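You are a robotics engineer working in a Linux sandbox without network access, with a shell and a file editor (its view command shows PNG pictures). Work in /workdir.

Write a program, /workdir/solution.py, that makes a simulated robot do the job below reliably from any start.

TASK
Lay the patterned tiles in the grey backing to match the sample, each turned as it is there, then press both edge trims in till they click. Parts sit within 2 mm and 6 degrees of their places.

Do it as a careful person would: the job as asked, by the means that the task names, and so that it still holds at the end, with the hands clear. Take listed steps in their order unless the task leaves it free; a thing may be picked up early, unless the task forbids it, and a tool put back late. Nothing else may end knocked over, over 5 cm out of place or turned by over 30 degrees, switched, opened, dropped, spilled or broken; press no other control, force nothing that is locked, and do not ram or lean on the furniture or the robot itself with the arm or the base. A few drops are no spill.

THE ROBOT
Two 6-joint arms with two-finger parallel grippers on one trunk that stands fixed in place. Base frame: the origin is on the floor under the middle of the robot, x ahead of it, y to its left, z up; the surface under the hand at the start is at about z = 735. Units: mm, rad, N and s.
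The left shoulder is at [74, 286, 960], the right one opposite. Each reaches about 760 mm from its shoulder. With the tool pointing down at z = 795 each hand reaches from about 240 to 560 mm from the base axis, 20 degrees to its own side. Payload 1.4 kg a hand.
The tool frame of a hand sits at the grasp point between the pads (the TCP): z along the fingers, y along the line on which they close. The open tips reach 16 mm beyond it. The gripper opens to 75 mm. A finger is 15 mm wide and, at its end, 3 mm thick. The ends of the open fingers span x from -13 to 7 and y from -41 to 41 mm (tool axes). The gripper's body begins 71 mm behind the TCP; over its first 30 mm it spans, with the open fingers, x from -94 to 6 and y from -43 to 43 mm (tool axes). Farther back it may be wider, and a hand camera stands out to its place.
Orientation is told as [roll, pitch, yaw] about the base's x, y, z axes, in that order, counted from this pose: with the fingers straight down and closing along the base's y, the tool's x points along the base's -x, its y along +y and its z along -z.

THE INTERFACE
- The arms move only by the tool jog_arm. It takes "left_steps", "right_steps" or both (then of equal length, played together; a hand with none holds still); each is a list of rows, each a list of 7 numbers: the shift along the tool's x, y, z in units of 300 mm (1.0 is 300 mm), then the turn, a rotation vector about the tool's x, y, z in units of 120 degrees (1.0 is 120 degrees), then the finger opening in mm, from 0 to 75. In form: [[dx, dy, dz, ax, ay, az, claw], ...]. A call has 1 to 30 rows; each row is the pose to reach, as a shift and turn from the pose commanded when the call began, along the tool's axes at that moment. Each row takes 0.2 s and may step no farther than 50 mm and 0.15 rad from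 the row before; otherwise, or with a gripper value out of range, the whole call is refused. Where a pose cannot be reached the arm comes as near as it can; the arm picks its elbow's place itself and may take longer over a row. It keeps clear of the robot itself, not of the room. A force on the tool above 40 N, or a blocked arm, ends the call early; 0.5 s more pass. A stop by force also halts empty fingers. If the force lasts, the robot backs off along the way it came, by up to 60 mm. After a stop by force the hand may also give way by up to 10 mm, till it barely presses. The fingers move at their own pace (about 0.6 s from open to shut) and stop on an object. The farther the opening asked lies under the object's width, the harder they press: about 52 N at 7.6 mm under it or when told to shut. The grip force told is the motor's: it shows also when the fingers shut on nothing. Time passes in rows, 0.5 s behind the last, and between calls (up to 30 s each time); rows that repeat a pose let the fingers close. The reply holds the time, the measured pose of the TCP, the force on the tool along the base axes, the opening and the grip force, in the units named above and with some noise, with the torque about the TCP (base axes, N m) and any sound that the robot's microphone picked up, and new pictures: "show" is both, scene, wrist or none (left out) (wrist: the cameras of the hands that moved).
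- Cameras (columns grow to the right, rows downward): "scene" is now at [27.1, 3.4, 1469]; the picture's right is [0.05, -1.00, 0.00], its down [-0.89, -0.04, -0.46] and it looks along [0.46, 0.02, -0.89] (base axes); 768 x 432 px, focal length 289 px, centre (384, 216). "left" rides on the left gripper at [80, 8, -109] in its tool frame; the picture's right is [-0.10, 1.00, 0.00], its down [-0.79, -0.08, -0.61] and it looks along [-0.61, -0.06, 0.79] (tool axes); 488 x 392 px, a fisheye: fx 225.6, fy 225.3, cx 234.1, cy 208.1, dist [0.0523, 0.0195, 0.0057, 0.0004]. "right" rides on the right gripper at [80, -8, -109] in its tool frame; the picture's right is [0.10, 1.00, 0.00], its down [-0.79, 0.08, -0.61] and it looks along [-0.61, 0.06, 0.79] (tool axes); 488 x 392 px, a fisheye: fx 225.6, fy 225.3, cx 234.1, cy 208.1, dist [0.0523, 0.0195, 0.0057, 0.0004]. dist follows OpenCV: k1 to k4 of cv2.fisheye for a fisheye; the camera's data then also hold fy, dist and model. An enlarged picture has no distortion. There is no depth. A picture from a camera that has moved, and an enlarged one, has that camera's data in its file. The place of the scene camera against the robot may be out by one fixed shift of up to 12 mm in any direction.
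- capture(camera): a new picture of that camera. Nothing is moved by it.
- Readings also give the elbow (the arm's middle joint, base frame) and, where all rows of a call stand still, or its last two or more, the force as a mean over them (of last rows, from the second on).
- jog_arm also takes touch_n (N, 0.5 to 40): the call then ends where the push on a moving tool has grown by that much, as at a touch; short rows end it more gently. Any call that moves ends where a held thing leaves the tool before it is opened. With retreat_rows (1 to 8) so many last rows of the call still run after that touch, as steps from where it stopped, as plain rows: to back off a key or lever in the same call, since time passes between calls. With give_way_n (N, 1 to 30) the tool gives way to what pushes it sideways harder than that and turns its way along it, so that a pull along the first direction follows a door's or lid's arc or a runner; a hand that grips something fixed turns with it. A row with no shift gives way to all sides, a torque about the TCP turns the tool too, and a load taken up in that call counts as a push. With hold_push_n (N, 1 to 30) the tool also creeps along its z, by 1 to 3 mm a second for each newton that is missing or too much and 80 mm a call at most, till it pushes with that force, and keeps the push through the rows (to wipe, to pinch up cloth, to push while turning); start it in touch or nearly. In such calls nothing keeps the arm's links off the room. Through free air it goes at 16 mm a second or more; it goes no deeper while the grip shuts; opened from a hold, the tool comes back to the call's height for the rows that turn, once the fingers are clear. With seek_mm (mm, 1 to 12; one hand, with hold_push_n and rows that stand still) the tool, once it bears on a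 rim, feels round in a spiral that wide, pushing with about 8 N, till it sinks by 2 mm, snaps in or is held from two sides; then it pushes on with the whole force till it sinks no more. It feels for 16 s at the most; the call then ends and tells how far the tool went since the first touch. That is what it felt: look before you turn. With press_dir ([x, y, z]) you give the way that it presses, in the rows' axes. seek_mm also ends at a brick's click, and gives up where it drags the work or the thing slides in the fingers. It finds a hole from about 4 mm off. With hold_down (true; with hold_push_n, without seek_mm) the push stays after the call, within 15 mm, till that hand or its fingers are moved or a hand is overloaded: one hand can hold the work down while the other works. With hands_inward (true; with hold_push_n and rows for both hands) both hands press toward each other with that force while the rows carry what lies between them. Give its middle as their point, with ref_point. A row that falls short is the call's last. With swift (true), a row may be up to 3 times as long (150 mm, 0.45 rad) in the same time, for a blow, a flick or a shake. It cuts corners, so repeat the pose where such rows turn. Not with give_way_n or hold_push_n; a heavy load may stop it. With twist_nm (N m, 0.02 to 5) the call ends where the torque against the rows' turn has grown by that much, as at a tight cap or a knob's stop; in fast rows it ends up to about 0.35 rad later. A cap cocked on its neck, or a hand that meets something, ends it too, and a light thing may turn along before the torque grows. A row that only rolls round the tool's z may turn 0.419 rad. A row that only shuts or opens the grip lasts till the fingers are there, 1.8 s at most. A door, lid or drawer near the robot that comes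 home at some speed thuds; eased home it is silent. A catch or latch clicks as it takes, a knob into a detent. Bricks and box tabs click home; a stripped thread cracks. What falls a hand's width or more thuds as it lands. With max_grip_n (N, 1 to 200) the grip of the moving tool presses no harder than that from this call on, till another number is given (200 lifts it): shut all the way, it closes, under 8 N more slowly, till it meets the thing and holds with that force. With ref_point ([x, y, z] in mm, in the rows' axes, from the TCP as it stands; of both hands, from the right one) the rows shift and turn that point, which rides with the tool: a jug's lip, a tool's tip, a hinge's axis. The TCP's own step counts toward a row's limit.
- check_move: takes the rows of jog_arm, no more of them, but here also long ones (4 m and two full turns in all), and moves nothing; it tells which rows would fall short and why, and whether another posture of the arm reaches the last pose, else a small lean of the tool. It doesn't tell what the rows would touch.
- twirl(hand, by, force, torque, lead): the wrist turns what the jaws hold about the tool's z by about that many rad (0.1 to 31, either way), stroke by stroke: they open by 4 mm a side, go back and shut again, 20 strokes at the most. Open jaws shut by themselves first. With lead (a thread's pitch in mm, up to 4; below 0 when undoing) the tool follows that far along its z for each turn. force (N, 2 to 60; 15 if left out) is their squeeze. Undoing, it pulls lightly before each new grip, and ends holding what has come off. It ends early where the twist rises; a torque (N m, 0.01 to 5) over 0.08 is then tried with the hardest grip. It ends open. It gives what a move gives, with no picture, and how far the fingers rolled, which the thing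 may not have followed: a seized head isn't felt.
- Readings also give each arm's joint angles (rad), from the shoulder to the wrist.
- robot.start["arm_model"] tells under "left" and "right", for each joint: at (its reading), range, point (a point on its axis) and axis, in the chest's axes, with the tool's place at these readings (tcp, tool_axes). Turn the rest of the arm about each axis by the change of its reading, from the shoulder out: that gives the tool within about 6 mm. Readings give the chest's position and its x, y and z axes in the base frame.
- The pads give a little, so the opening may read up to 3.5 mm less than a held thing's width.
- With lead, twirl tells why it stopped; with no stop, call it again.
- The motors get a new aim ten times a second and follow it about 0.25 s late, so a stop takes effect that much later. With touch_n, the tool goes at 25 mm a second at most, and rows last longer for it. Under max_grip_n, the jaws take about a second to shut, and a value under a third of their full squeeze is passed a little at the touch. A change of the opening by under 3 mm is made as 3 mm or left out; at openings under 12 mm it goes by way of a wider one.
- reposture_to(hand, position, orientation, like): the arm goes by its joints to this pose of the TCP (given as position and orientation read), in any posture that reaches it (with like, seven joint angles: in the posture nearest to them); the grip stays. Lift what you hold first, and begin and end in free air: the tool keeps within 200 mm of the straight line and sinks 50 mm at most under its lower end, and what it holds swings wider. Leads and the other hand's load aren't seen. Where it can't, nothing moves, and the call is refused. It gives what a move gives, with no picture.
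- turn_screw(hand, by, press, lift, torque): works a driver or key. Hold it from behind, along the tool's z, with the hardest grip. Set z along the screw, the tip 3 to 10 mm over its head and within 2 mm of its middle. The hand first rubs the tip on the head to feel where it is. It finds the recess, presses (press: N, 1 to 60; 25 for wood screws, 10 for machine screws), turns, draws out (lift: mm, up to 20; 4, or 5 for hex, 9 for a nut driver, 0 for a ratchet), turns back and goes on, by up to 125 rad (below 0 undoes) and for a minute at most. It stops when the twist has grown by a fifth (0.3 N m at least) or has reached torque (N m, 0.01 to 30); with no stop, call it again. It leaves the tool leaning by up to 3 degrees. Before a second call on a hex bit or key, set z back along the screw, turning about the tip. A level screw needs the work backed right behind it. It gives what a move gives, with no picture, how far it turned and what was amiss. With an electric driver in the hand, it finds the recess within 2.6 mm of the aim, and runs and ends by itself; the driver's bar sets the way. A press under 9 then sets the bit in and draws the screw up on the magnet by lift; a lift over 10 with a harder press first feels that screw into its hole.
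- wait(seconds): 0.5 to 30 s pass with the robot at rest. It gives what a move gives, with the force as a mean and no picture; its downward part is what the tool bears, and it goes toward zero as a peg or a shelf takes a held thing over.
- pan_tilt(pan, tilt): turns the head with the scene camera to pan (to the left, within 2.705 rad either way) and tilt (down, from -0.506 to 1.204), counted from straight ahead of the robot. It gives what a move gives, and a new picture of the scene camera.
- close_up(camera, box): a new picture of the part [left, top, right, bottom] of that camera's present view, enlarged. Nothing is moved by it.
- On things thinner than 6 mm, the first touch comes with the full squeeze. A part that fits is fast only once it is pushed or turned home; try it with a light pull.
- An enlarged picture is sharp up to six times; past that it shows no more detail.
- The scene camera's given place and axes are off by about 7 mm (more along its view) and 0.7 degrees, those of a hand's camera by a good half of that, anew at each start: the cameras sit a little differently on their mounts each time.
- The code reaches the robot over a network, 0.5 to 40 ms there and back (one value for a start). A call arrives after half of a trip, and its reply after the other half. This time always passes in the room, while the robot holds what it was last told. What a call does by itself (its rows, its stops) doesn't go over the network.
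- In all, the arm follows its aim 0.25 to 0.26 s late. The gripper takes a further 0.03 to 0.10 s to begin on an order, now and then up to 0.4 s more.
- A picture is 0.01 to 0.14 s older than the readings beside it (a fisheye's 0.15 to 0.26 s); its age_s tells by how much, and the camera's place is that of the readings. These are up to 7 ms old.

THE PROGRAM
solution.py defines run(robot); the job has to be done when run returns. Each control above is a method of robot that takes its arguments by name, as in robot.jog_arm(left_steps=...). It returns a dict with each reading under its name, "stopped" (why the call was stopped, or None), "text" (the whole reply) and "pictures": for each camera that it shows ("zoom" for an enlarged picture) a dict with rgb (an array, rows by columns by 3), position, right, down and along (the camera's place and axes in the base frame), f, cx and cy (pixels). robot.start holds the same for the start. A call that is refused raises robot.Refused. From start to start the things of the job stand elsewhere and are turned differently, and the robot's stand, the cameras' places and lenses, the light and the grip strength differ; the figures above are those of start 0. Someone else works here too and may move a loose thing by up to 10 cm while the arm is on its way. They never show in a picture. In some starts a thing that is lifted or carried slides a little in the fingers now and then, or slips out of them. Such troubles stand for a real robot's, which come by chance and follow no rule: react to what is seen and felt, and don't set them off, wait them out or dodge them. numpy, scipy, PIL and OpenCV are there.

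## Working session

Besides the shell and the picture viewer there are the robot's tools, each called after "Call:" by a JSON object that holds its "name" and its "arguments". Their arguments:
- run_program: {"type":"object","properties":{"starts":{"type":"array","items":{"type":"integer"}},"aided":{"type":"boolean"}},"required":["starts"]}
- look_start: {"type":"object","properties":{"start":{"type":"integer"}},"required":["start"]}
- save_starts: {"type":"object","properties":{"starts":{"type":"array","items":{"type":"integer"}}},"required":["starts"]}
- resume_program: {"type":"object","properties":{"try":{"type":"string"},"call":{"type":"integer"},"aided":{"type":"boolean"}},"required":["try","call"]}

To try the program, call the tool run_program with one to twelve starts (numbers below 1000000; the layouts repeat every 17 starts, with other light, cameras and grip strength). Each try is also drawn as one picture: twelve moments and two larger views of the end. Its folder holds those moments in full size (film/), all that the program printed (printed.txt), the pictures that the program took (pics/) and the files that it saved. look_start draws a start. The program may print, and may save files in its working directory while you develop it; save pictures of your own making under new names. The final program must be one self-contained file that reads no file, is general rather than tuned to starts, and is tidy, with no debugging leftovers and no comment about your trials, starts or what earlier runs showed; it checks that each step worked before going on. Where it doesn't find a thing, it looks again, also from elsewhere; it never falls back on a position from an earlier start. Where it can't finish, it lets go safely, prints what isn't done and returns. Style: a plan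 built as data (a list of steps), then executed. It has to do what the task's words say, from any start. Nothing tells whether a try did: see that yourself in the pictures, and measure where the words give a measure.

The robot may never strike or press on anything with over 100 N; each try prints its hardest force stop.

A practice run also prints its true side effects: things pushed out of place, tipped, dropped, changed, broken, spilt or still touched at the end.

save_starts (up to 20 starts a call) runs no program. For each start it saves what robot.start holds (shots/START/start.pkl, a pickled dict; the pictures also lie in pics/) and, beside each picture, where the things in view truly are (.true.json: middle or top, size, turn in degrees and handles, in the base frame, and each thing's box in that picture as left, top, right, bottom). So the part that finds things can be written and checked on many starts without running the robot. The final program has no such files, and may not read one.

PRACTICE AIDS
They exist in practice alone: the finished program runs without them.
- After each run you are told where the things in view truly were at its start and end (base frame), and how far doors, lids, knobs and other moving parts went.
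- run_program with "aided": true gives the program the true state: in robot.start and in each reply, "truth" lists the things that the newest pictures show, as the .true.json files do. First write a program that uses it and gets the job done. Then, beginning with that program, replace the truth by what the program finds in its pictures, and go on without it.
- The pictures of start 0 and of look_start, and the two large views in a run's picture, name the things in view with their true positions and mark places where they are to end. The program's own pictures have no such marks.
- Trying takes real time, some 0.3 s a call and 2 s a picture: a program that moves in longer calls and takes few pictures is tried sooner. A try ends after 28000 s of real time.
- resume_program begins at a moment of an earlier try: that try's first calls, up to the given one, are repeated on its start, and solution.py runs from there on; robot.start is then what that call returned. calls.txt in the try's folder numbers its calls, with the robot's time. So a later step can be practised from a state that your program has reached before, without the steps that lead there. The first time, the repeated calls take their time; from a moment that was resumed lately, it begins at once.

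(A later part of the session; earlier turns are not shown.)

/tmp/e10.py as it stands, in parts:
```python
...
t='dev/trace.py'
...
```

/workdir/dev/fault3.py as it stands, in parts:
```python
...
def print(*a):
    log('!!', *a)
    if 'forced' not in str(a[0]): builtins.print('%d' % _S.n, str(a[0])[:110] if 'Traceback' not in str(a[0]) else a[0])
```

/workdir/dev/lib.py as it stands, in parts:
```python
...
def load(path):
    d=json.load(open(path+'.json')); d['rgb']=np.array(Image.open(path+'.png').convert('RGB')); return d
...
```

Call:
{"name": "run_program", "arguments": {"starts": [10200,10201,10202,10203,10205,10206,10207,10208,10209,10210,10212,10214]}}

```text
start 10200: the program ran to its end; ended at 593 s after 487 calls; force stops 0; side effects: none; picture: runs/042_start10200/film.png
truly, at the start (base frame, mm): yellow patterned tile middle [435.0, -200.0, 759.0], turned 87.0 degrees; blue patterned tile middle [345.0, 250.0, 759.0], turned -93.0 degrees; green patterned tile middle [390.0, 340.0, 759.0], turned 177.0 degrees; blue patterned tile middle [390.0, -290.0, 759.0], turned -177.0 degrees; yellow patterned tile middle [435.0, 250.0, 759.0], turned -90.0 degrees; blue patterned tile middle [345.0, -200.0, 759.0], turned 3.0 degrees; yellow patterned tile middle [480.0, -290.0, 759.0], turned -93.0 degrees; green patterned tile middle [525.0, -200.0, 759.0], turned -180.0 degrees; yellow patterned tile middle [525.0, 250.0, 759.0], turned 93.0 degrees; blue patterned tile middle [480.0, 340.0, 759.0], turned 90.0 degrees; aluminium edge trim middle [270.0, 0.0, 757.0], turned -74.0 degrees; aluminium edge trim middle [591.0, -30.0, 757.0], turned -92.0 degrees; grey tile backing middle [415.0, 25.0, 758.0], turned -90.0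 degrees; tiling kit board middle [515.0, 25.0, 745.0], turned -90.0 degrees; finished border sample middle [710.0, 25.0, 830.0], turned -90.0 degrees; orange work t-shirt middle [410.0, -604.0, 776.0], its own corners (two of the hem, then the upper outer ends) [[274.0, -560.0, 737.0], [410.0, -586.0, 736.0], [324.0, -681.0, 738.0], [340.0, -525.0, 736.0]], the middle of its top edge [549.0, -613.0, 744.0], 13% lying open
truly, at the end (base frame, mm): yellow patterned tile middle [389.0, -29.0, 769.0], turned 90.0 degrees; blue patterned tile middle [442.0, 79.0, 769.0], turned -89.0 degrees; green patterned tile middle [442.0, 26.0, 769.0], turned -90.0 degrees; blue patterned tile middle [388.0, -83.0, 769.0], turned 180.0 degrees; yellow patterned tile middle [442.0, 133.0, 769.0], turned 0.0 degrees; blue patterned tile middle [442.0, -29.0, 769.0], turned 0.0 degrees; yellow patterned tile middle [443.0, -83.0, 769.0], turned -90.0 degrees; green patterned tile middle [388.0, 25.0, 769.0], turned 90.0 degrees; yellow patterned tile middle [389.0, 79.0, 769.0], turned -180.0 degrees; blue patterned tile middle [388.0, 133.0, 769.0], turned 90.0 degrees; aluminium edge trim middle [351.0, 25.0, 769.0], turned -90.0 degrees; aluminium edge trim middle [479.0, 25.0, 769.0], turned -90.0 degrees; orange work t-shirt middle [410.0, -604.0, 776.0], its own corners (two of the hem, then the upper outer ends) [[274.0, -560.0, 737.0], [410.0, -586.0, 736.0], [324.0, -681.0, 738.0], [340.0, -525.0, 736.0]], the middle of its top edge [549.0, -613.0, 744.0], 13% lying open
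lay the tile in row 1, column 3: the right arm stopped in row 13 (right hand): the held thing left the tool; the commanded pose is now the measured one
The tiles are laid and both trims have clicked home.

start 10201: the program ran to its end; ended at 625 s after 475 calls; force stops 0; side effects: none; picture: runs/042_start10201/film.png
truly, at the start (base frame, mm): yellow patterned tile middle [385.0, -150.0, 759.0], turned 87.0 degrees; blue patterned tile middle [295.0, 300.0, 759.0], turned -93.0 degrees; green patterned tile middle [340.0, 390.0, 759.0], turned 177.0 degrees; blue patterned tile middle [340.0, -240.0, 759.0], turned -177.0 degrees; yellow patterned tile middle [385.0, 300.0, 759.0], turned -90.0 degrees; blue patterned tile middle [295.0, -150.0, 759.0], turned 3.0 degrees; yellow patterned tile middle [430.0, -240.0, 759.0], turned -93.0 degrees; green patterned tile middle [475.0, -150.0, 759.0], turned 180.0 degrees; yellow patterned tile middle [475.0, 300.0, 759.0], turned 93.0 degrees; blue patterned tile middle [430.0, 390.0, 759.0], turned 90.0 degrees; aluminium edge trim middle [223.0, -37.0, 757.0], turned -94.0 degrees; aluminium edge trim middle [554.0, -101.0, 757.0], turned 79.0 degrees; grey tile backing middle [365.0, 75.0, 758.0], turned -90.0 degrees; tiling kit board middle [465.0, 75.0, 745.0], turned -90.0 degrees; orange work t-shirt middle [360.0, -554.0, 776.0], its own corners (two of the hem, then the upper outer ends) [[224.0, -510.0, 737.0], [360.0, -536.0, 736.0], [274.0, -631.0, 738.0], [290.0, -475.0, 736.0]], the middle of its top edge [499.0, -563.0, 744.0], 13% lying open; finished border sample middle [660.0, 75.0, 830.0], turned -90.0 degrees
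truly, at the end (base frame, mm): yellow patterned tile middle [338.0, 21.0, 769.0], turned 90.0 degrees; blue patterned tile middle [338.0, 183.0, 769.0], turned 90.0 degrees; green patterned tile middle [392.0, 75.0, 769.0], turned -90.0 degrees; blue patterned tile middle [338.0, -33.0, 769.0], turned -180.0 degrees; yellow patterned tile middle [392.0, 183.0, 769.0], turned 0.0 degrees; blue patterned tile middle [392.0, 21.0, 769.0], turned 0.0 degrees; yellow patterned tile middle [392.0, -32.0, 769.0], turned -90.0 degrees; green patterned tile middle [338.0, 75.0, 769.0], turned 90.0 degrees; yellow patterned tile middle [338.0, 129.0, 769.0], turned 180.0 degrees; blue patterned tile middle [392.0, 129.0, 769.0], turned -90.0 degrees; aluminium edge trim middle [301.0, 75.0, 769.0], turned -90.0 degrees; aluminium edge trim middle [429.0, 75.0, 769.0], turned 90.0 degrees; orange work t-shirt middle [360.0, -554.0, 776.0], its own corners (two of the hem, then the upper outer ends) [[224.0, -510.0, 737.0], [360.0, -536.0, 736.0], [274.0, -631.0, 738.0], [290.0, -475.0, 736.0]], the middle of its top edge [499.0, -563.0, 744.0], 13% lying open
press the near trim into its slot: the trim is not where it was
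The tiles are laid and both trims have clicked home.

start 10202: the program ran to its end; ended at 621 s after 499 calls; force stops 0; side effects: none; picture: runs/042_start10202/film.png
truly, at the start (base frame, mm): yellow patterned tile middle [435.0, -100.0, 759.0], turned 87.0 degrees; blue patterned tile middle [345.0, 350.0, 759.0], turned -93.0 degrees; green patterned tile middle [390.0, 440.0, 759.0], turned 177.0 degrees; blue patterned tile middle [390.0, -190.0, 759.0], turned -177.0 degrees; yellow patterned tile middle [435.0, 350.0, 759.0], turned -90.0 degrees; blue patterned tile middle [345.0, -100.0, 759.0], turned 3.0 degrees; yellow patterned tile middle [480.0, -190.0, 759.0], turned -93.0 degrees; green patterned tile middle [525.0, -100.0, 759.0], turned -180.0 degrees; yellow patterned tile middle [525.0, 350.0, 759.0], turned 93.0 degrees; blue patterned tile middle [480.0, 440.0, 759.0], turned 90.0 degrees; aluminium edge trim middle [252.0, -24.0, 757.0], turned -91.0 degrees; aluminium edge trim middle [548.0, 76.0, 757.0], turned -94.0 degrees; grey tile backing middle [415.0, 125.0, 758.0], turned -90.0 degrees; tiling kit board middle [515.0, 125.0, 745.0], turned -90.0 degrees; finished border sample middle [710.0, 125.0, 830.0], turned -90.0 degrees
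truly, at the end (base frame, mm): yellow patterned tile middle [388.0, 71.0, 769.0], turned 90.0 degrees; blue patterned tile middle [388.0, 233.0, 769.0], turned 90.0 degrees; green patterned tile middle [442.0, 125.0, 769.0], turned -90.0 degrees; blue patterned tile middle [388.0, 17.0, 769.0], turned 180.0 degrees; yellow patterned tile middle [442.0, 233.0, 769.0], turned 0.0 degrees; blue patterned tile middle [442.0, 179.0, 769.0], turned -90.0 degrees; yellow patterned tile middle [442.0, 17.0, 769.0], turned -90.0 degrees; green patterned tile middle [388.0, 126.0, 769.0], turned 90.0 degrees; yellow patterned tile middle [389.0, 179.0, 769.0], turned 180.0 degrees; blue patterned tile middle [442.0, 71.0, 769.0], turned 0.0 degrees; aluminium edge trim middle [351.0, 125.0, 769.0], turned -90.0 degrees; aluminium edge trim middle [479.0, 125.0, 769.0], turned -90.0 degrees; orange work t-shirt middle [410.0, -504.0, 776.0], its own corners (two of the hem, then the upper outer ends) [[274.0, -460.0, 737.0], [410.0, -486.0, 736.0], [324.0, -581.0, 738.0], [340.0, -425.0, 736.0]], the middle of its top edge [549.0, -513.0, 744.0], 13% lying open; grey tile backing middle [415.0, 125.0, 758.0], turned -90.0 degrees
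The tiles are laid and both trims have clicked home.

start 10203: the program ran to its end; ended at 701 s after 565 calls; force stops 0; side effects: none; picture: runs/042_start10203/film.png
truly, at the start (base frame, mm): yellow patterned tile middle [485.0, -100.0, 759.0], turned 87.0 degrees; blue patterned tile middle [395.0, 350.0, 759.0], turned -93.0 degrees; green patterned tile middle [440.0, 440.0, 759.0], turned 177.0 degrees; blue patterned tile middle [440.0, -190.0, 759.0], turned -177.0 degrees; yellow patterned tile middle [485.0, 350.0, 759.0], turned -90.0 degrees; blue patterned tile middle [395.0, -100.0, 759.0], turned 3.0 degrees; yellow patterned tile middle [530.0, -190.0, 759.0], turned -93.0 degrees; green patterned tile middle [575.0, -100.0, 759.0], turned -180.0 degrees; yellow patterned tile middle [575.0, 350.0, 759.0], turned 93.0 degrees; blue patterned tile middle [530.0, 440.0, 759.0], turned 90.0 degrees; aluminium edge trim middle [595.0, 125.0, 757.0], turned -90.0 degrees; aluminium edge trim middle [659.0, 100.0, 757.0], turned -89.0 degrees; grey tile backing middle [465.0, 125.0, 758.0], turned -90.0 degrees; tiling kit board middle [565.0, 125.0, 745.0], turned -90.0 degrees; orange work t-shirt middle [460.0, -504.0, 776.0], its own corners (two of the hem, then the upper outer ends) [[324.0, -460.0, 737.0], [460.0, -486.0, 736.0], [374.0, -581.0, 738.0], [390.0, -425.0, 736.0]], the middle of its top edge [599.0, -513.0, 744.0], 13% lying open
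truly, at the end (base frame, mm): yellow patterned tile middle [438.0, 71.0, 769.0], turned 90.0 degrees; blue patterned tile middle [439.0, 233.0, 769.0], turned 90.0 degrees; green patterned tile middle [492.0, 125.0, 769.0], turned -90.0 degrees; blue patterned tile middle [438.0, 17.0, 769.0], turned -180.0 degrees; yellow patterned tile middle [492.0, 233.0, 769.0], turned 0.0 degrees; blue patterned tile middle [492.0, 71.0, 769.0], turned 0.0 degrees; yellow patterned tile middle [492.0, 17.0, 769.0], turned -90.0 degrees; green patterned tile middle [438.0, 125.0, 769.0], turned 90.0 degrees; yellow patterned tile middle [438.0, 179.0, 769.0], turned 180.0 degrees; blue patterned tile middle [492.0, 179.0, 769.0], turned -90.0 degrees; aluminium edge trim middle [401.0, 125.0, 769.0], turned -90.0 degrees; aluminium edge trim middle [529.0, 125.0, 769.0], turned -90.0 degrees; orange work t-shirt middle [460.0, -504.0, 776.0], its own corners (two of the hem, then the upper outer ends) [[324.0, -460.0, 737.0], [460.0, -486.0, 736.0], [374.0, -581.0, 738.0], [390.0, -425.0, 736.0]], the middle of its top edge [599.0, -513.0, 744.0], 13% lying open; grey tile backing middle [465.0, 125.0, 758.0], turned -90.0 degrees
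The tiles are laid and both trims have clicked home.

start 10205: the program ran to its end; ended at 647 s after 502 calls; force stops 0; side effects: none; picture: runs/042_start10205/film.png
truly, at the start (base frame, mm): yellow patterned tile middle [485.0, -200.0, 759.0], turned 87.0 degrees; blue patterned tile middle [395.0, 250.0, 759.0], turned -93.0 degrees; green patterned tile middle [440.0, 340.0, 759.0], turned 177.0 degrees; blue patterned tile middle [440.0, -290.0, 759.0], turned -177.0 degrees; yellow patterned tile middle [485.0, 250.0, 759.0], turned -90.0 degrees; blue patterned tile middle [395.0, -200.0, 759.0], turned 3.0 degrees; yellow patterned tile middle [530.0, -290.0, 759.0], turned -93.0 degrees; green patterned tile middle [575.0, -200.0, 759.0], turned -180.0 degrees; yellow patterned tile middle [575.0, 250.0, 759.0], turned 93.0 degrees; blue patterned tile middle [530.0, 340.0, 759.0], turned 90.0 degrees; aluminium edge trim middle [595.0, 25.0, 757.0], turned -90.0 degrees; aluminium edge trim middle [640.0, 25.0, 757.0], turned -90.0 degrees; grey tile backing middle [465.0, 25.0, 758.0], turned -90.0 degrees; tiling kit board middle [565.0, 25.0, 745.0], turned -90.0 degrees; orange work t-shirt middle [460.0, -604.0, 776.0], its own corners (two of the hem, then the upper outer ends) [[324.0, -560.0, 737.0], [460.0, -586.0, 736.0], [374.0, -681.0, 738.0], [390.0, -525.0, 736.0]], the middle of its top edge [599.0, -613.0, 744.0], 13% lying open
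truly, at the end (base frame, mm): yellow patterned tile middle [438.0, -29.0, 769.0], turned 90.0 degrees; blue patterned tile middle [438.0, 133.0, 769.0], turned 90.0 degrees; green patterned tile middle [438.0, 25.0, 769.0], turned 90.0 degrees; blue patterned tile middle [438.0, -83.0, 769.0], turned -180.0 degrees; yellow patterned tile middle [438.0, 79.0, 769.0], turned 180.0 degrees; blue patterned tile middle [492.0, -29.0, 769.0], turned 0.0 degrees; yellow patterned tile middle [492.0, -83.0, 769.0], turned -90.0 degrees; green patterned tile middle [493.0, 24.0, 769.0], turned -90.0 degrees; yellow patterned tile middle [492.0, 133.0, 769.0], turned 0.0 degrees; blue patterned tile middle [492.0, 78.0, 769.0], turned -90.0 degrees; aluminium edge trim middle [401.0, 25.0, 769.0], turned -90.0 degrees; aluminium edge trim middle [529.0, 25.0, 769.0], turned -90.0 degrees; orange work t-shirt middle [460.0, -604.0, 776.0], its own corners (two of the hem, then the upper outer ends) [[324.0, -560.0, 737.0], [460.0, -586.0, 736.0], [374.0, -681.0, 738.0], [390.0, -525.0, 736.0]], the middle of its top edge [599.0, -613.0, 744.0], 13% lying open
The tiles are laid and both trims have clicked home.

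start 10206: the program ran to its end; ended at 636 s after 526 calls; force stops 0; side effects: none; picture: runs/042_start10206/film.png
truly, at the start (base frame, mm): yellow patterned tile middle [485.0, -100.0, 759.0], turned 87.0 degrees; blue patterned tile middle [395.0, 350.0, 759.0], turned -93.0 degrees; green patterned tile middle [440.0, 440.0, 759.0], turned 177.0 degrees; blue patterned tile middle [440.0, -190.0, 759.0], turned -177.0 degrees; yellow patterned tile middle [485.0, 350.0, 759.0], turned -90.0 degrees; blue patterned tile middle [395.0, -100.0, 759.0], turned 3.0 degrees; yellow patterned tile middle [530.0, -190.0, 759.0], turned -93.0 degrees; green patterned tile middle [575.0, -100.0, 759.0], turned -180.0 degrees; yellow patterned tile middle [575.0, 350.0, 759.0], turned 93.0 degrees; blue patterned tile middle [530.0, 440.0, 759.0], turned 90.0 degrees; aluminium edge trim middle [595.0, 125.0, 757.0], turned -90.0 degrees; aluminium edge trim middle [640.0, 125.0, 757.0], turned -90.0 degrees; orange work t-shirt middle [460.0, -504.0, 776.0], its own corners (two of the hem, then the upper outer ends) [[324.0, -460.0, 737.0], [460.0, -486.0, 736.0], [374.0, -581.0, 738.0], [390.0, -425.0, 736.0]], the middle of its top edge [599.0, -513.0, 744.0], 13% lying open; grey tile backing middle [465.0, 125.0, 758.0], turned -90.0 degrees; tiling kit board middle [565.0, 125.0, 745.0], turned -90.0 degrees
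truly, at the end (base frame, mm): yellow patterned tile middle [438.0, 71.0, 769.0], turned 90.0 degrees; blue patterned tile middle [492.0, 179.0, 769.0], turned -90.0 degrees; green patterned tile middle [492.0, 125.0, 769.0], turned -90.0 degrees; blue patterned tile middle [438.0, 17.0, 769.0], turned 180.0 degrees; yellow patterned tile middle [492.0, 233.0, 769.0], turned 0.0 degrees; blue patterned tile middle [492.0, 71.0, 769.0], turned 0.0 degrees; yellow patterned tile middle [492.0, 17.0, 769.0], turned -90.0 degrees; green patterned tile middle [438.0, 125.0, 769.0], turned 90.0 degrees; yellow patterned tile middle [439.0, 179.0, 769.0], turned -180.0 degrees; blue patterned tile middle [438.0, 233.0, 769.0], turned 90.0 degrees; aluminium edge trim middle [401.0, 125.0, 769.0], turned -90.0 degrees; aluminium edge trim middle [529.0, 125.0, 769.0], turned -90.0 degrees; orange work t-shirt middle [460.0, -504.0, 776.0], its own corners (two of the hem, then the upper outer ends) [[324.0, -460.0, 737.0], [460.0, -486.0, 736.0], [374.0, -581.0, 738.0], [390.0, -425.0, 736.0]], the middle of its top edge [599.0, -513.0, 744.0], 13% lying open; grey tile backing middle [465.0, 125.0, 758.0], turned -90.0 degrees
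The tiles are laid and both trims have clicked home.

start 10207: the program ran to its end; ended at 654 s after 462 calls; force stops 0; side effects: none; picture: runs/042_start10207/film.png
truly, at the start (base frame, mm): yellow patterned tile middle [435.0, -250.0, 759.0], turned 87.0 degrees; blue patterned tile middle [345.0, 200.0, 759.0], turned -93.0 degrees; green patterned tile middle [390.0, 290.0, 759.0], turned 177.0 degrees; blue patterned tile middle [390.0, -340.0, 759.0], turned -177.0 degrees; yellow patterned tile middle [435.0, 200.0, 759.0], turned -90.0 degrees; blue patterned tile middle [345.0, -250.0, 759.0], turned 3.0 degrees; yellow patterned tile middle [480.0, -340.0, 759.0], turned -93.0 degrees; green patterned tile middle [525.0, -250.0, 759.0], turned -180.0 degrees; yellow patterned tile middle [525.0, 200.0, 759.0], turned 93.0 degrees; blue patterned tile middle [480.0, 290.0, 759.0], turned 90.0 degrees; aluminium edge trim middle [545.0, -25.0, 757.0], turned -90.0 degrees; aluminium edge trim middle [590.0, -25.0, 757.0], turned -90.0 degrees; grey tile backing middle [415.0, -25.0, 758.0], turned -90.0 degrees; tiling kit board middle [515.0, -25.0, 745.0], turned -90.0 degrees
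truly, at the end (base frame, mm): yellow patterned tile middle [443.0, -133.0, 769.0], turned -90.0 degrees; blue patterned tile middle [389.0, 83.0, 769.0], turned 90.0 degrees; green patterned tile middle [388.0, -25.0, 769.0], turned 90.0 degrees; blue patterned tile middle [388.0, -133.0, 769.0], turned 180.0 degrees; yellow patterned tile middle [388.0, 29.0, 769.0], turned 180.0 degrees; blue patterned tile middle [442.0, -79.0, 769.0], turned 0.0 degrees; yellow patterned tile middle [389.0, -79.0, 769.0], turned 90.0 degrees; green patterned tile middle [443.0, -25.0, 769.0], turned -90.0 degrees; yellow patterned tile middle [442.0, 83.0, 769.0], turned 0.0 degrees; blue patterned tile middle [443.0, 29.0, 769.0], turned -90.0 degrees; aluminium edge trim middle [351.0, -25.0, 769.0], turned -90.0 degrees; aluminium edge trim middle [479.0, -25.0, 769.0], turned -90.0 degrees; orange work t-shirt middle [410.0, -654.0, 776.0], its own corners (two of the hem, then the upper outer ends) [[274.0, -610.0, 737.0], [410.0, -636.0, 736.0], [324.0, -731.0, 738.0], [340.0, -575.0, 736.0]], the middle of its top edge [549.0, -663.0, 744.0], 13% lying open
The tiles are laid and both trims have clicked home.

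start 10208: the program ran to its end; ended at 590 s after 475 calls; force stops 0; side effects: none; picture: runs/042_start10208/film.png
truly, at the start (base frame, mm): yellow patterned tile middle [385.0, -200.0, 759.0], turned 87.0 degrees; blue patterned tile middle [295.0, 250.0, 759.0], turned -93.0 degrees; green patterned tile middle [340.0, 340.0, 759.0], turned 177.0 degrees; blue patterned tile middle [340.0, -290.0, 759.0], turned -177.0 degrees; yellow patterned tile middle [385.0, 250.0, 759.0], turned -90.0 degrees; blue patterned tile middle [295.0, -200.0, 759.0], turned 3.0 degrees; yellow patterned tile middle [430.0, -290.0, 759.0], turned -93.0 degrees; green patterned tile middle [475.0, -200.0, 759.0], turned -180.0 degrees; yellow patterned tile middle [475.0, 250.0, 759.0], turned 93.0 degrees; blue patterned tile middle [430.0, 340.0, 759.0], turned 90.0 degrees; aluminium edge trim middle [495.0, 25.0, 757.0], turned -90.0 degrees; aluminium edge trim middle [540.0, 25.0, 757.0], turned -90.0 degrees; grey tile backing middle [365.0, 25.0, 758.0], turned -90.0 degrees; tiling kit board middle [465.0, 25.0, 745.0], turned -90.0 degrees; finished border sample middle [660.0, 25.0, 830.0], turned -90.0 degrees; orange work t-shirt middle [360.0, -604.0, 776.0], its own corners (two of the hem, then the upper outer ends) [[224.0, -560.0, 737.0], [360.0, -586.0, 736.0], [274.0, -681.0, 738.0], [290.0, -525.0, 736.0]], the middle of its top edge [499.0, -613.0, 744.0], 13% lying open
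truly, at the end (base frame, mm): yellow patterned tile middle [338.0, -30.0, 769.0], turned 90.0 degrees; blue patterned tile middle [392.0, 79.0, 769.0], turned -90.0 degrees; green patterned tile middle [392.0, 25.0, 769.0], turned -90.0 degrees; blue patterned tile middle [392.0, -30.0, 769.0], turned 0.0 degrees; yellow patterned tile middle [339.0, 79.0, 769.0], turned 180.0 degrees; blue patterned tile middle [338.0, -83.0, 769.0], turned 180.0 degrees; yellow patterned tile middle [392.0, -83.0, 769.0], turned -90.0 degrees; green patterned tile middle [338.0, 25.0, 769.0], turned 90.0 degrees; yellow patterned tile middle [392.0, 133.0, 769.0], turned 0.0 degrees; blue patterned tile middle [338.0, 133.0, 769.0], turned 90.0 degrees; aluminium edge trim middle [301.0, 25.0, 769.0], turned -90.0 degrees; aluminium edge trim middle [429.0, 25.0, 769.0], turned -90.0 degrees; orange work t-shirt middle [360.0, -604.0, 776.0], its own corners (two of the hem, then the upper outer ends) [[224.0, -560.0, 737.0], [360.0, -586.0, 736.0], [274.0, -681.0, 738.0], [290.0, -525.0, 736.0]], the middle of its top edge [499.0, -613.0, 744.0], 13% lying open
The tiles are laid and both trims have clicked home.

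start 10209: the program ran to its end; ended at 763 s after 601 calls; force stops 0; side effects: none; picture: runs/042_start10209/film.png
truly, at the start (base frame, mm): yellow patterned tile middle [385.0, -100.0, 759.0], turned 87.0 degrees; blue patterned tile middle [295.0, 350.0, 759.0], turned -93.0 degrees; green patterned tile middle [340.0, 440.0, 759.0], turned 177.0 degrees; blue patterned tile middle [340.0, -190.0, 759.0], turned -177.0 degrees; yellow patterned tile middle [385.0, 350.0, 759.0], turned -90.0 degrees; blue patterned tile middle [295.0, -100.0, 759.0], turned 3.0 degrees; yellow patterned tile middle [430.0, -190.0, 759.0], turned -93.0 degrees; green patterned tile middle [475.0, -100.0, 759.0], turned -180.0 degrees; yellow patterned tile middle [475.0, 350.0, 759.0], turned 93.0 degrees; blue patterned tile middle [430.0, 440.0, 759.0], turned 90.0 degrees; aluminium edge trim middle [495.0, 125.0, 757.0], turned -90.0 degrees; aluminium edge trim middle [540.0, 125.0, 757.0], turned -90.0 degrees; grey tile backing middle [365.0, 125.0, 758.0], turned -90.0 degrees; tiling kit board middle [465.0, 125.0, 745.0], turned -90.0 degrees; finished border sample middle [660.0, 125.0, 830.0], turned -90.0 degrees; orange work t-shirt middle [360.0, -504.0, 776.0], its own corners (two of the hem, then the upper outer ends) [[224.0, -460.0, 737.0], [360.0, -486.0, 736.0], [274.0, -581.0, 738.0], [290.0, -425.0, 736.0]], the middle of its top edge [499.0, -513.0, 744.0], 13% lying open
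truly, at the end (base frame, mm): yellow patterned tile middle [339.0, 70.0, 769.0], turned 90.0 degrees; blue patterned tile middle [392.0, 179.0, 769.0], turned -90.0 degrees; green patterned tile middle [393.0, 125.0, 769.0], turned -90.0 degrees; blue patterned tile middle [338.0, 17.0, 769.0], turned -180.0 degrees; yellow patterned tile middle [339.0, 179.0, 769.0], turned 180.0 degrees; blue patterned tile middle [392.0, 71.0, 769.0], turned -1.0 degrees; yellow patterned tile middle [392.0, 17.0, 769.0], turned -90.0 degrees; green patterned tile middle [338.0, 125.0, 769.0], turned 90.0 degrees; yellow patterned tile middle [392.0, 233.0, 769.0], turned 0.0 degrees; blue patterned tile middle [338.0, 233.0, 769.0], turned 90.0 degrees; aluminium edge trim middle [301.0, 125.0, 769.0], turned -90.0 degrees; aluminium edge trim middle [429.0, 125.0, 769.0], turned -90.0 degrees; orange work t-shirt middle [360.0, -504.0, 776.0], its own corners (two of the hem, then the upper outer ends) [[224.0, -460.0, 737.0], [360.0, -486.0, 736.0], [274.0, -581.0, 738.0], [290.0, -425.0, 736.0]], the middle of its top edge [499.0, -513.0, 744.0], 13% lying open; grey tile backing middle [365.0, 125.0, 758.0], turned -90.0 degrees
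lay the tile in row 1, column 1: the right arm stopped in row 6 (right hand): the held thing left the tool; the commanded pose is now the measured one
lay the tile in row 2, column 2: the left arm stopped in row 12 (left hand): the held thing left the tool; the commanded pose is now the measured one
lay the tile in row 2, column 2: a tile does not go into its cell
lay the tile in row 1, column 4: the left arm stopped in row 10 (left hand): the held thing left the tool; the commanded pose is now the measured one
lay the tile in row 1, column 4: the yellow tile does not lie as it seemed to
The tiles are laid and both trims have clicked home.

start 10210: the program ran to its end; ended at 585 s after 455 calls; force stops 0; side effects: none; picture: runs/042_start10210/film.png
truly, at the start (base frame, mm): yellow patterned tile middle [335.0, -100.0, 759.0], turned 87.0 degrees; blue patterned tile middle [245.0, 350.0, 759.0], turned -93.0 degrees; green patterned tile middle [290.0, 440.0, 759.0], turned 177.0 degrees; blue patterned tile middle [290.0, -190.0, 759.0], turned -177.0 degrees; yellow patterned tile middle [335.0, 350.0, 759.0], turned -90.0 degrees; blue patterned tile middle [245.0, -100.0, 759.0], turned 3.0 degrees; yellow patterned tile middle [380.0, -190.0, 759.0], turned -93.0 degrees; green patterned tile middle [425.0, -100.0, 759.0], turned -180.0 degrees; yellow patterned tile middle [425.0, 350.0, 759.0], turned 93.0 degrees; blue patterned tile middle [380.0, 440.0, 759.0], turned 90.0 degrees; aluminium edge trim middle [445.0, 125.0, 757.0], turned -90.0 degrees; aluminium edge trim middle [490.0, 125.0, 757.0], turned -90.0 degrees; grey tile backing middle [315.0, 125.0, 758.0], turned -90.0 degrees; tiling kit board middle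 [415.0, 125.0, 745.0], turned -90.0 degrees; finished border sample middle [610.0, 125.0, 830.0], turned -90.0 degrees
truly, at the end (base frame, mm): yellow patterned tile middle [288.0, 71.0, 769.0], turned 90.0 degrees; blue patterned tile middle [288.0, 233.0, 769.0], turned 90.0 degrees; green patterned tile middle [288.0, 125.0, 769.0], turned 89.0 degrees; blue patterned tile middle [288.0, 17.0, 769.0], turned -180.0 degrees; yellow patterned tile middle [342.0, 233.0, 769.0], turned 0.0 degrees; blue patterned tile middle [342.0, 179.0, 769.0], turned -90.0 degrees; yellow patterned tile middle [342.0, 17.0, 769.0], turned -90.0 degrees; green patterned tile middle [342.0, 125.0, 769.0], turned -90.0 degrees; yellow patterned tile middle [288.0, 179.0, 769.0], turned -180.0 degrees; blue patterned tile middle [343.0, 71.0, 769.0], turned 0.0 degrees; aluminium edge trim middle [251.0, 125.0, 769.0], turned -90.0 degrees; aluminium edge trim middle [379.0, 125.0, 769.0], turned -90.0 degrees; orange work t-shirt middle [310.0, -504.0, 776.0], its own corners (two of the hem, then the upper outer ends) [[174.0, -460.0, 737.0], [310.0, -486.0, 736.0], [224.0, -581.0, 738.0], [240.0, -425.0, 736.0]], the middle of its top edge [449.0, -513.0, 744.0], 13% lying open; grey tile backing middle [315.0, 125.0, 758.0], turned -90.0 degrees; tiling kit board middle [415.0, 125.0, 745.0], turned -90.0 degrees
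lay the tile in row 1, column 3: the right arm stopped in row 14 (right hand): the held thing left the tool; the commanded pose is now the measured one
The tiles are laid and both trims have clicked home.

start 10212: the program ran to its end; ended at 634 s after 505 calls; force stops 0; side effects: none; picture: runs/042_start10212/film.png
truly, at the start (base frame, mm): yellow patterned tile middle [385.0, -100.0, 759.0], turned 87.0 degrees; blue patterned tile middle [295.0, 350.0, 759.0], turned -93.0 degrees; green patterned tile middle [340.0, 440.0, 759.0], turned 177.0 degrees; blue patterned tile middle [340.0, -190.0, 759.0], turned -177.0 degrees; yellow patterned tile middle [385.0, 350.0, 759.0], turned -90.0 degrees; blue patterned tile middle [295.0, -100.0, 759.0], turned 3.0 degrees; yellow patterned tile middle [430.0, -190.0, 759.0], turned -93.0 degrees; green patterned tile middle [475.0, -100.0, 759.0], turned -180.0 degrees; yellow patterned tile middle [475.0, 350.0, 759.0], turned 93.0 degrees; blue patterned tile middle [430.0, 440.0, 759.0], turned 90.0 degrees; aluminium edge trim middle [495.0, 125.0, 757.0], turned -90.0 degrees; aluminium edge trim middle [540.0, 125.0, 757.0], turned -90.0 degrees; grey tile backing middle [365.0, 125.0, 758.0], turned -90.0 degrees; tiling kit board middle [465.0, 125.0, 745.0], turned -90.0 degrees; orange work t-shirt middle [360.0, -504.0, 776.0], its own corners (two of the hem, then the upper outer ends) [[224.0, -460.0, 737.0], [360.0, -486.0, 736.0], [274.0, -581.0, 738.0], [290.0, -425.0, 736.0]], the middle of its top edge [499.0, -513.0, 744.0], 13% lying open; finished border sample middle [660.0, 125.0, 830.0], turned -90.0 degrees
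truly, at the end (base frame, mm): yellow patterned tile middle [338.0, 70.0, 769.0], turned 90.0 degrees; blue patterned tile middle [338.0, 233.0, 769.0], turned 90.0 degrees; green patterned tile middle [392.0, 125.0, 769.0], turned -90.0 degrees; blue patterned tile middle [338.0, 17.0, 769.0], turned -180.0 degrees; yellow patterned tile middle [392.0, 233.0, 769.0], turned 0.0 degrees; blue patterned tile middle [392.0, 71.0, 769.0], turned 0.0 degrees; yellow patterned tile middle [392.0, 17.0, 769.0], turned -90.0 degrees; green patterned tile middle [338.0, 125.0, 769.0], turned 90.0 degrees; yellow patterned tile middle [339.0, 179.0, 769.0], turned 180.0 degrees; blue patterned tile middle [392.0, 179.0, 769.0], turned -90.0 degrees; aluminium edge trim middle [301.0, 125.0, 769.0], turned -90.0 degrees; aluminium edge trim middle [429.0, 125.0, 769.0], turned -90.0 degrees; orange work t-shirt middle [360.0, -504.0, 776.0], its own corners (two of the hem, then the upper outer ends) [[224.0, -460.0, 737.0], [360.0, -486.0, 736.0], [274.0, -581.0, 738.0], [290.0, -425.0, 736.0]], the middle of its top edge [499.0, -513.0, 744.0], 13% lying open; grey tile backing middle [365.0, 125.0, 758.0], turned -90.0 degrees; tiling kit board middle [465.0, 125.0, 745.0], turned -90.0 degrees
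lay the tile in row 1, column 2: the right arm stopped in row 7 (right hand): the held thing left the tool; the commanded pose is now the measured one
The tiles are laid and both trims have clicked home.

start 10214: the program ran to its end; ended at 563 s after 426 calls; force stops 0; side effects: none; picture: runs/042_start10214/film.png
truly, at the start (base frame, mm): yellow patterned tile middle [335.0, -100.0, 759.0], turned 87.0 degrees; blue patterned tile middle [245.0, 350.0, 759.0], turned -93.0 degrees; green patterned tile middle [290.0, 440.0, 759.0], turned 177.0 degrees; blue patterned tile middle [290.0, -190.0, 759.0], turned -177.0 degrees; yellow patterned tile middle [335.0, 350.0, 759.0], turned -90.0 degrees; blue patterned tile middle [245.0, -100.0, 759.0], turned 3.0 degrees; yellow patterned tile middle [380.0, -190.0, 759.0], turned -93.0 degrees; green patterned tile middle [425.0, -100.0, 759.0], turned -180.0 degrees; yellow patterned tile middle [425.0, 350.0, 759.0], turned 93.0 degrees; blue patterned tile middle [380.0, 440.0, 759.0], turned 90.0 degrees; aluminium edge trim middle [445.0, 125.0, 757.0], turned -90.0 degrees; aluminium edge trim middle [490.0, 125.0, 757.0], turned -90.0 degrees; grey tile backing middle [315.0, 125.0, 758.0], turned -90.0 degrees; tiling kit board middle [415.0, 125.0, 745.0], turned -90.0 degrees; finished border sample middle [610.0, 125.0, 830.0], turned -90.0 degrees; orange work t-shirt middle [310.0, -504.0, 776.0], its own corners (two of the hem, then the upper outer ends) [[174.0, -460.0, 737.0], [310.0, -486.0, 736.0], [224.0, -581.0, 738.0], [240.0, -425.0, 736.0]], the middle of its top edge [449.0, -513.0, 744.0], 13% lying open
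truly, at the end (base frame, mm): yellow patterned tile middle [288.0, 71.0, 769.0], turned 90.0 degrees; blue patterned tile middle [288.0, 233.0, 769.0], turned 90.0 degrees; green patterned tile middle [342.0, 125.0, 769.0], turned -90.0 degrees; blue patterned tile middle [288.0, 17.0, 769.0], turned -180.0 degrees; yellow patterned tile middle [342.0, 233.0, 769.0], turned 0.0 degrees; blue patterned tile middle [342.0, 71.0, 769.0], turned 0.0 degrees; yellow patterned tile middle [342.0, 17.0, 769.0], turned -91.0 degrees; green patterned tile middle [288.0, 126.0, 769.0], turned 90.0 degrees; yellow patterned tile middle [289.0, 180.0, 769.0], turned 180.0 degrees; blue patterned tile middle [342.0, 179.0, 769.0], turned -90.0 degrees; aluminium edge trim middle [251.0, 125.0, 769.0], turned -90.0 degrees; aluminium edge trim middle [379.0, 125.0, 769.0], turned -90.0 degrees; orange work t-shirt middle [310.0, -504.0, 776.0], its own corners (two of the hem, then the upper outer ends) [[174.0, -460.0, 737.0], [310.0, -486.0, 736.0], [224.0, -581.0, 738.0], [240.0, -425.0, 736.0]], the middle of its top edge [449.0, -513.0, 744.0], 13% lying open; grey tile backing middle [315.0, 125.0, 758.0], turned -90.0 degrees; tiling kit board middle [415.0, 125.0, 745.0], turned -90.0 degrees
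The tiles are laid and both trims have clicked home.
```

```bash
cd /workdir; cat /tmp/ends.py; python3 /tmp/ends.py 042; for d in runs/042_*; do echo $d; cat $d/printed.txt; done; ls runs/042_start10200; cmp solution.py dev/solution_042.py && echo same
```

```text
import sys, glob, cv2, numpy as np
tiles=[]
for d in sorted(glob.glob('runs/%s_start*'%sys.argv[1])):
    f=sorted(glob.glob(d+'/film/*.png'))[-1]
    im=cv2.imread(f); h,w=im.shape[:2]
    c=im[int(h*.08):int(h*.78), int(w*.30):int(w*.66)]
    c=cv2.resize(c,(345,378),interpolation=cv2.INTER_CUBIC)
    cv2.putText(c,d.split('start')[1],(4,18),0,.6,(0,255,255),2); tiles.append(c)
while len(tiles)%4: tiles.append(np.zeros_like(tiles[0]))
cv2.imwrite('/tmp/m.png',np.vstack([np.hstack(tiles[i:i+4]) for i in range(0,len(tiles),4)]))
runs/042_start10200
lay the tile in row 1, column 3: the right arm stopped in row 13 (right hand): the held thing left the tool; the commanded pose is now the measured one
The tiles are laid and both trims have clicked home.
runs/042_start10201
press the near trim into its slot: the trim is not where it was
The tiles are laid and both trims have clicked home.
runs/042_start10202
The tiles are laid and both trims have clicked home.
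runs/042_start10203
The tiles are laid and both trims have clicked home.
runs/042_start10205
The tiles are laid and both trims have clicked home.
runs/042_start10206
The tiles are laid and both trims have clicked home.
runs/042_start10207
The tiles are laid and both trims have clicked home.
runs/042_start10208
The tiles are laid and both trims have clicked home.
runs/042_start10209
lay the tile in row 1, column 1: the right arm stopped in row 6 (right hand): the held thing left the tool; the commanded pose is now the measured one
lay the tile in row 2, column 2: the left arm stopped in row 12 (left hand): the held thing left the tool; the commanded pose is now the measured one
lay the tile in row 2, column 2: a tile does not go into its cell
lay the tile in row 1, column 4: the left arm stopped in row 10 (left hand): the held thing left the tool; the commanded pose is now the measured one
lay the tile in row 1, column 4: the yellow tile does not lie as it seemed to
The tiles are laid and both trims have clicked home.
runs/042_start10210
lay the tile in row 1, column 3: the right arm stopped in row 14 (right hand): the held thing left the tool; the commanded pose is now the measured one
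The tiles are laid and both trims have clicked home.
runs/042_start10212
lay the tile in row 1, column 2: the right arm stopped in row 7 (right hand): the held thing left the tool; the commanded pose is now the measured one
The tiles are laid and both trims have clicked home.
runs/042_start10214
The tiles are laid and both trims have clicked home.
calls.txt
film
film.png
pics
printed.txt
solution.py
same
```

View /tmp/m.png

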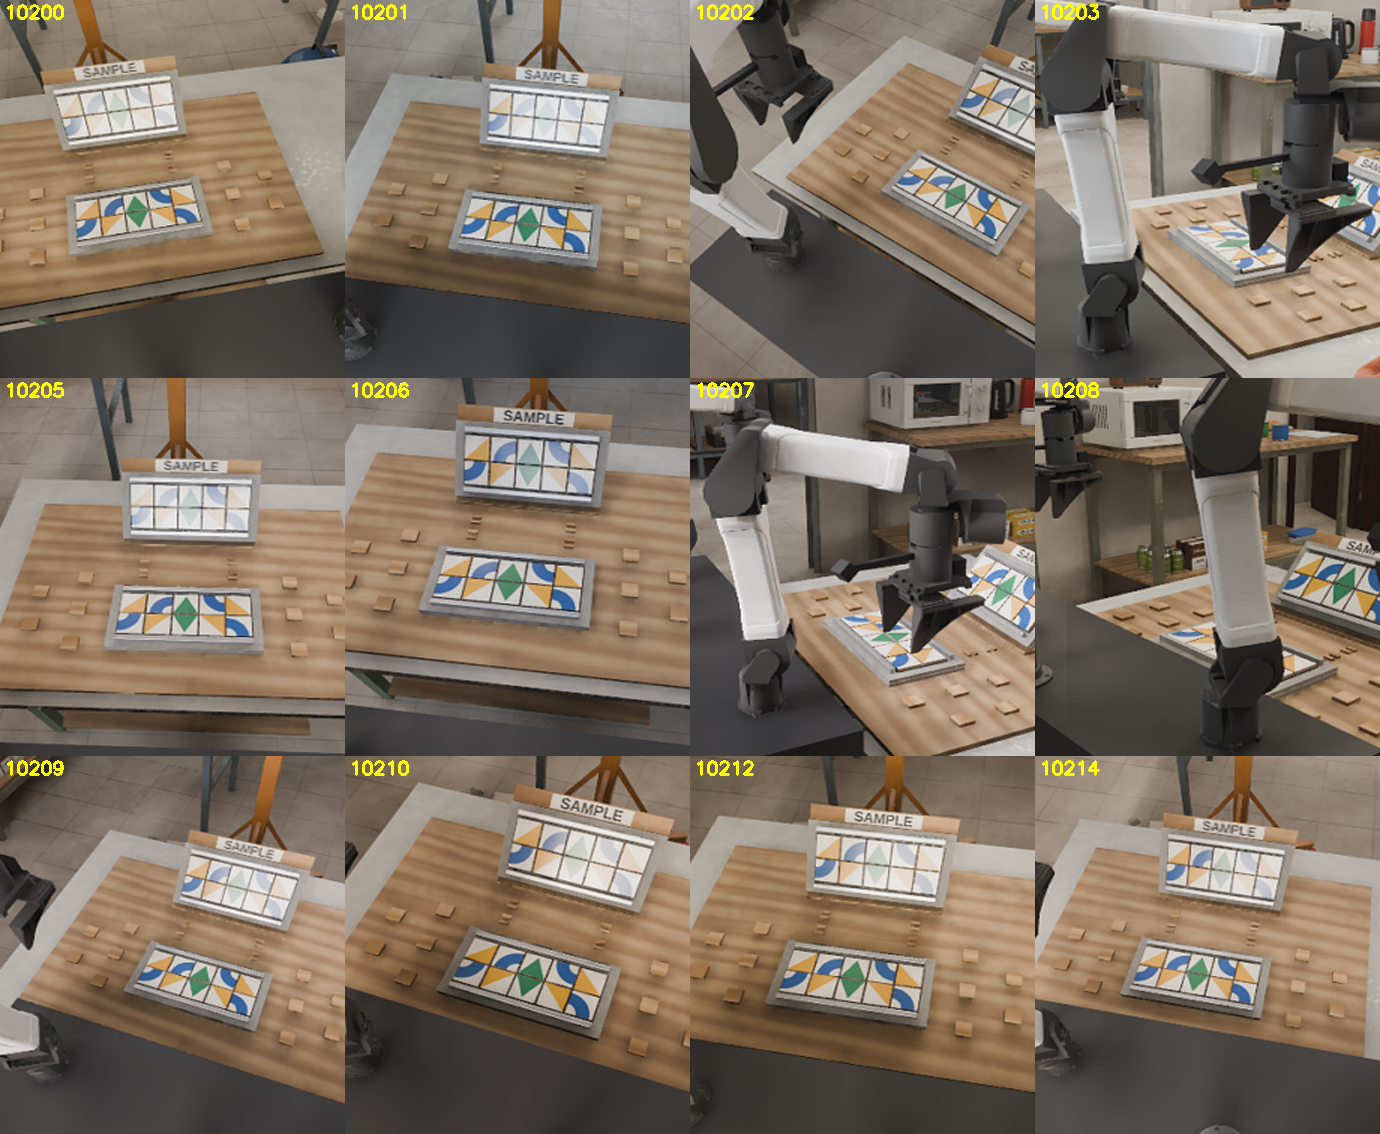

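View /workdir/runs/042_start10201/film.png

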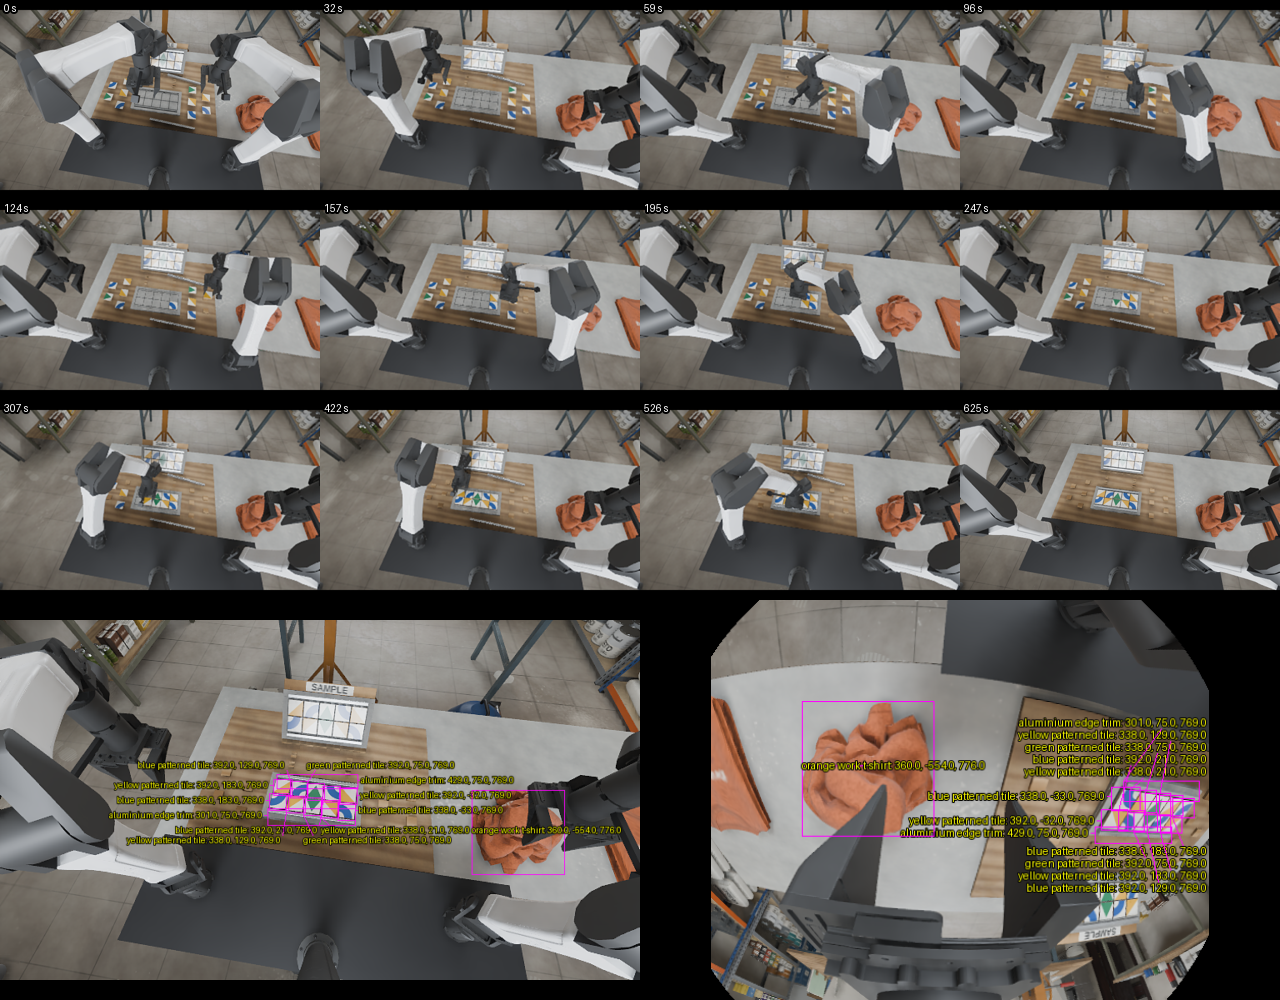

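```bash
cd /workdir; ls shots | head -60 | tr '\n' ' '; echo; python3 - <<'E'
import json,glob
for s in sorted(glob.glob('shots/*'), key=lambda p:int(p.split('/')[1])):
    fs=glob.glob(s+'/pics/*scene*.true.json')
    if not fs: continue
    d=json.load(open(fs[0]))
    L=d if isinstance(d,list) else d.get('things',d)
    print(s, [(t.get('middle'),t.get('turn', t.get('turned'))) for t in L if 'trim' in json.dumps(t)])
E
ls runs/042_start10200/pics | head; ls runs/042_start10200/film
```

```text
0 1 10 11 12 122 13 14 15 156 16 160 2 3 4 5 55 59 6 61 62 7 8 9 
shots/0 [(None, None), (None, None)]
shots/1 [(None, None), (None, None)]
shots/2 [(None, None), (None, None)]
shots/3 [(None, None), (None, None)]
shots/4 [(None, None), (None, None)]
shots/5 [(None, None), (None, None)]
shots/6 [(None, None), (None, None)]
shots/7 [(None, None), (None, None)]
shots/8 [(None, None), (None, None)]
shots/9 [(None, None), (None, None)]
shots/10 [(None, None), (None, None)]
shots/11 [(None, None), (None, None)]
shots/12 [(None, None), (None, None)]
shots/13 [(None, None), (None, None)]
shots/14 [(None, None), (None, None)]
shots/15 [(None, None), (None, None)]
shots/16 [(None, None), (None, None)]
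shots/55 [(None, None), (None, None)]
shots/59 [(None, None), (None, None)]
shots/61 [(None, None), (None, None)]
shots/62 [(None, None), (None, None)]
shots/122 [(None, None), (None, None)]
shots/156 [(None, None), (None, None)]
shots/160 [(None, None), (None, None)]
000_left.json
000_left.png
000_right.json
000_right.png
000_scene.json
000_scene.png
003_zoom.json
003_zoom.png
004_left.json
004_left.png
00_0s.png
01_30s.png
02_60s.png
03_86s.png
04_111s.png
05_144s.png
06_194s.png
07_242s.png
08_305s.png
09_381s.png
10_494s.png
11_593s.png
```

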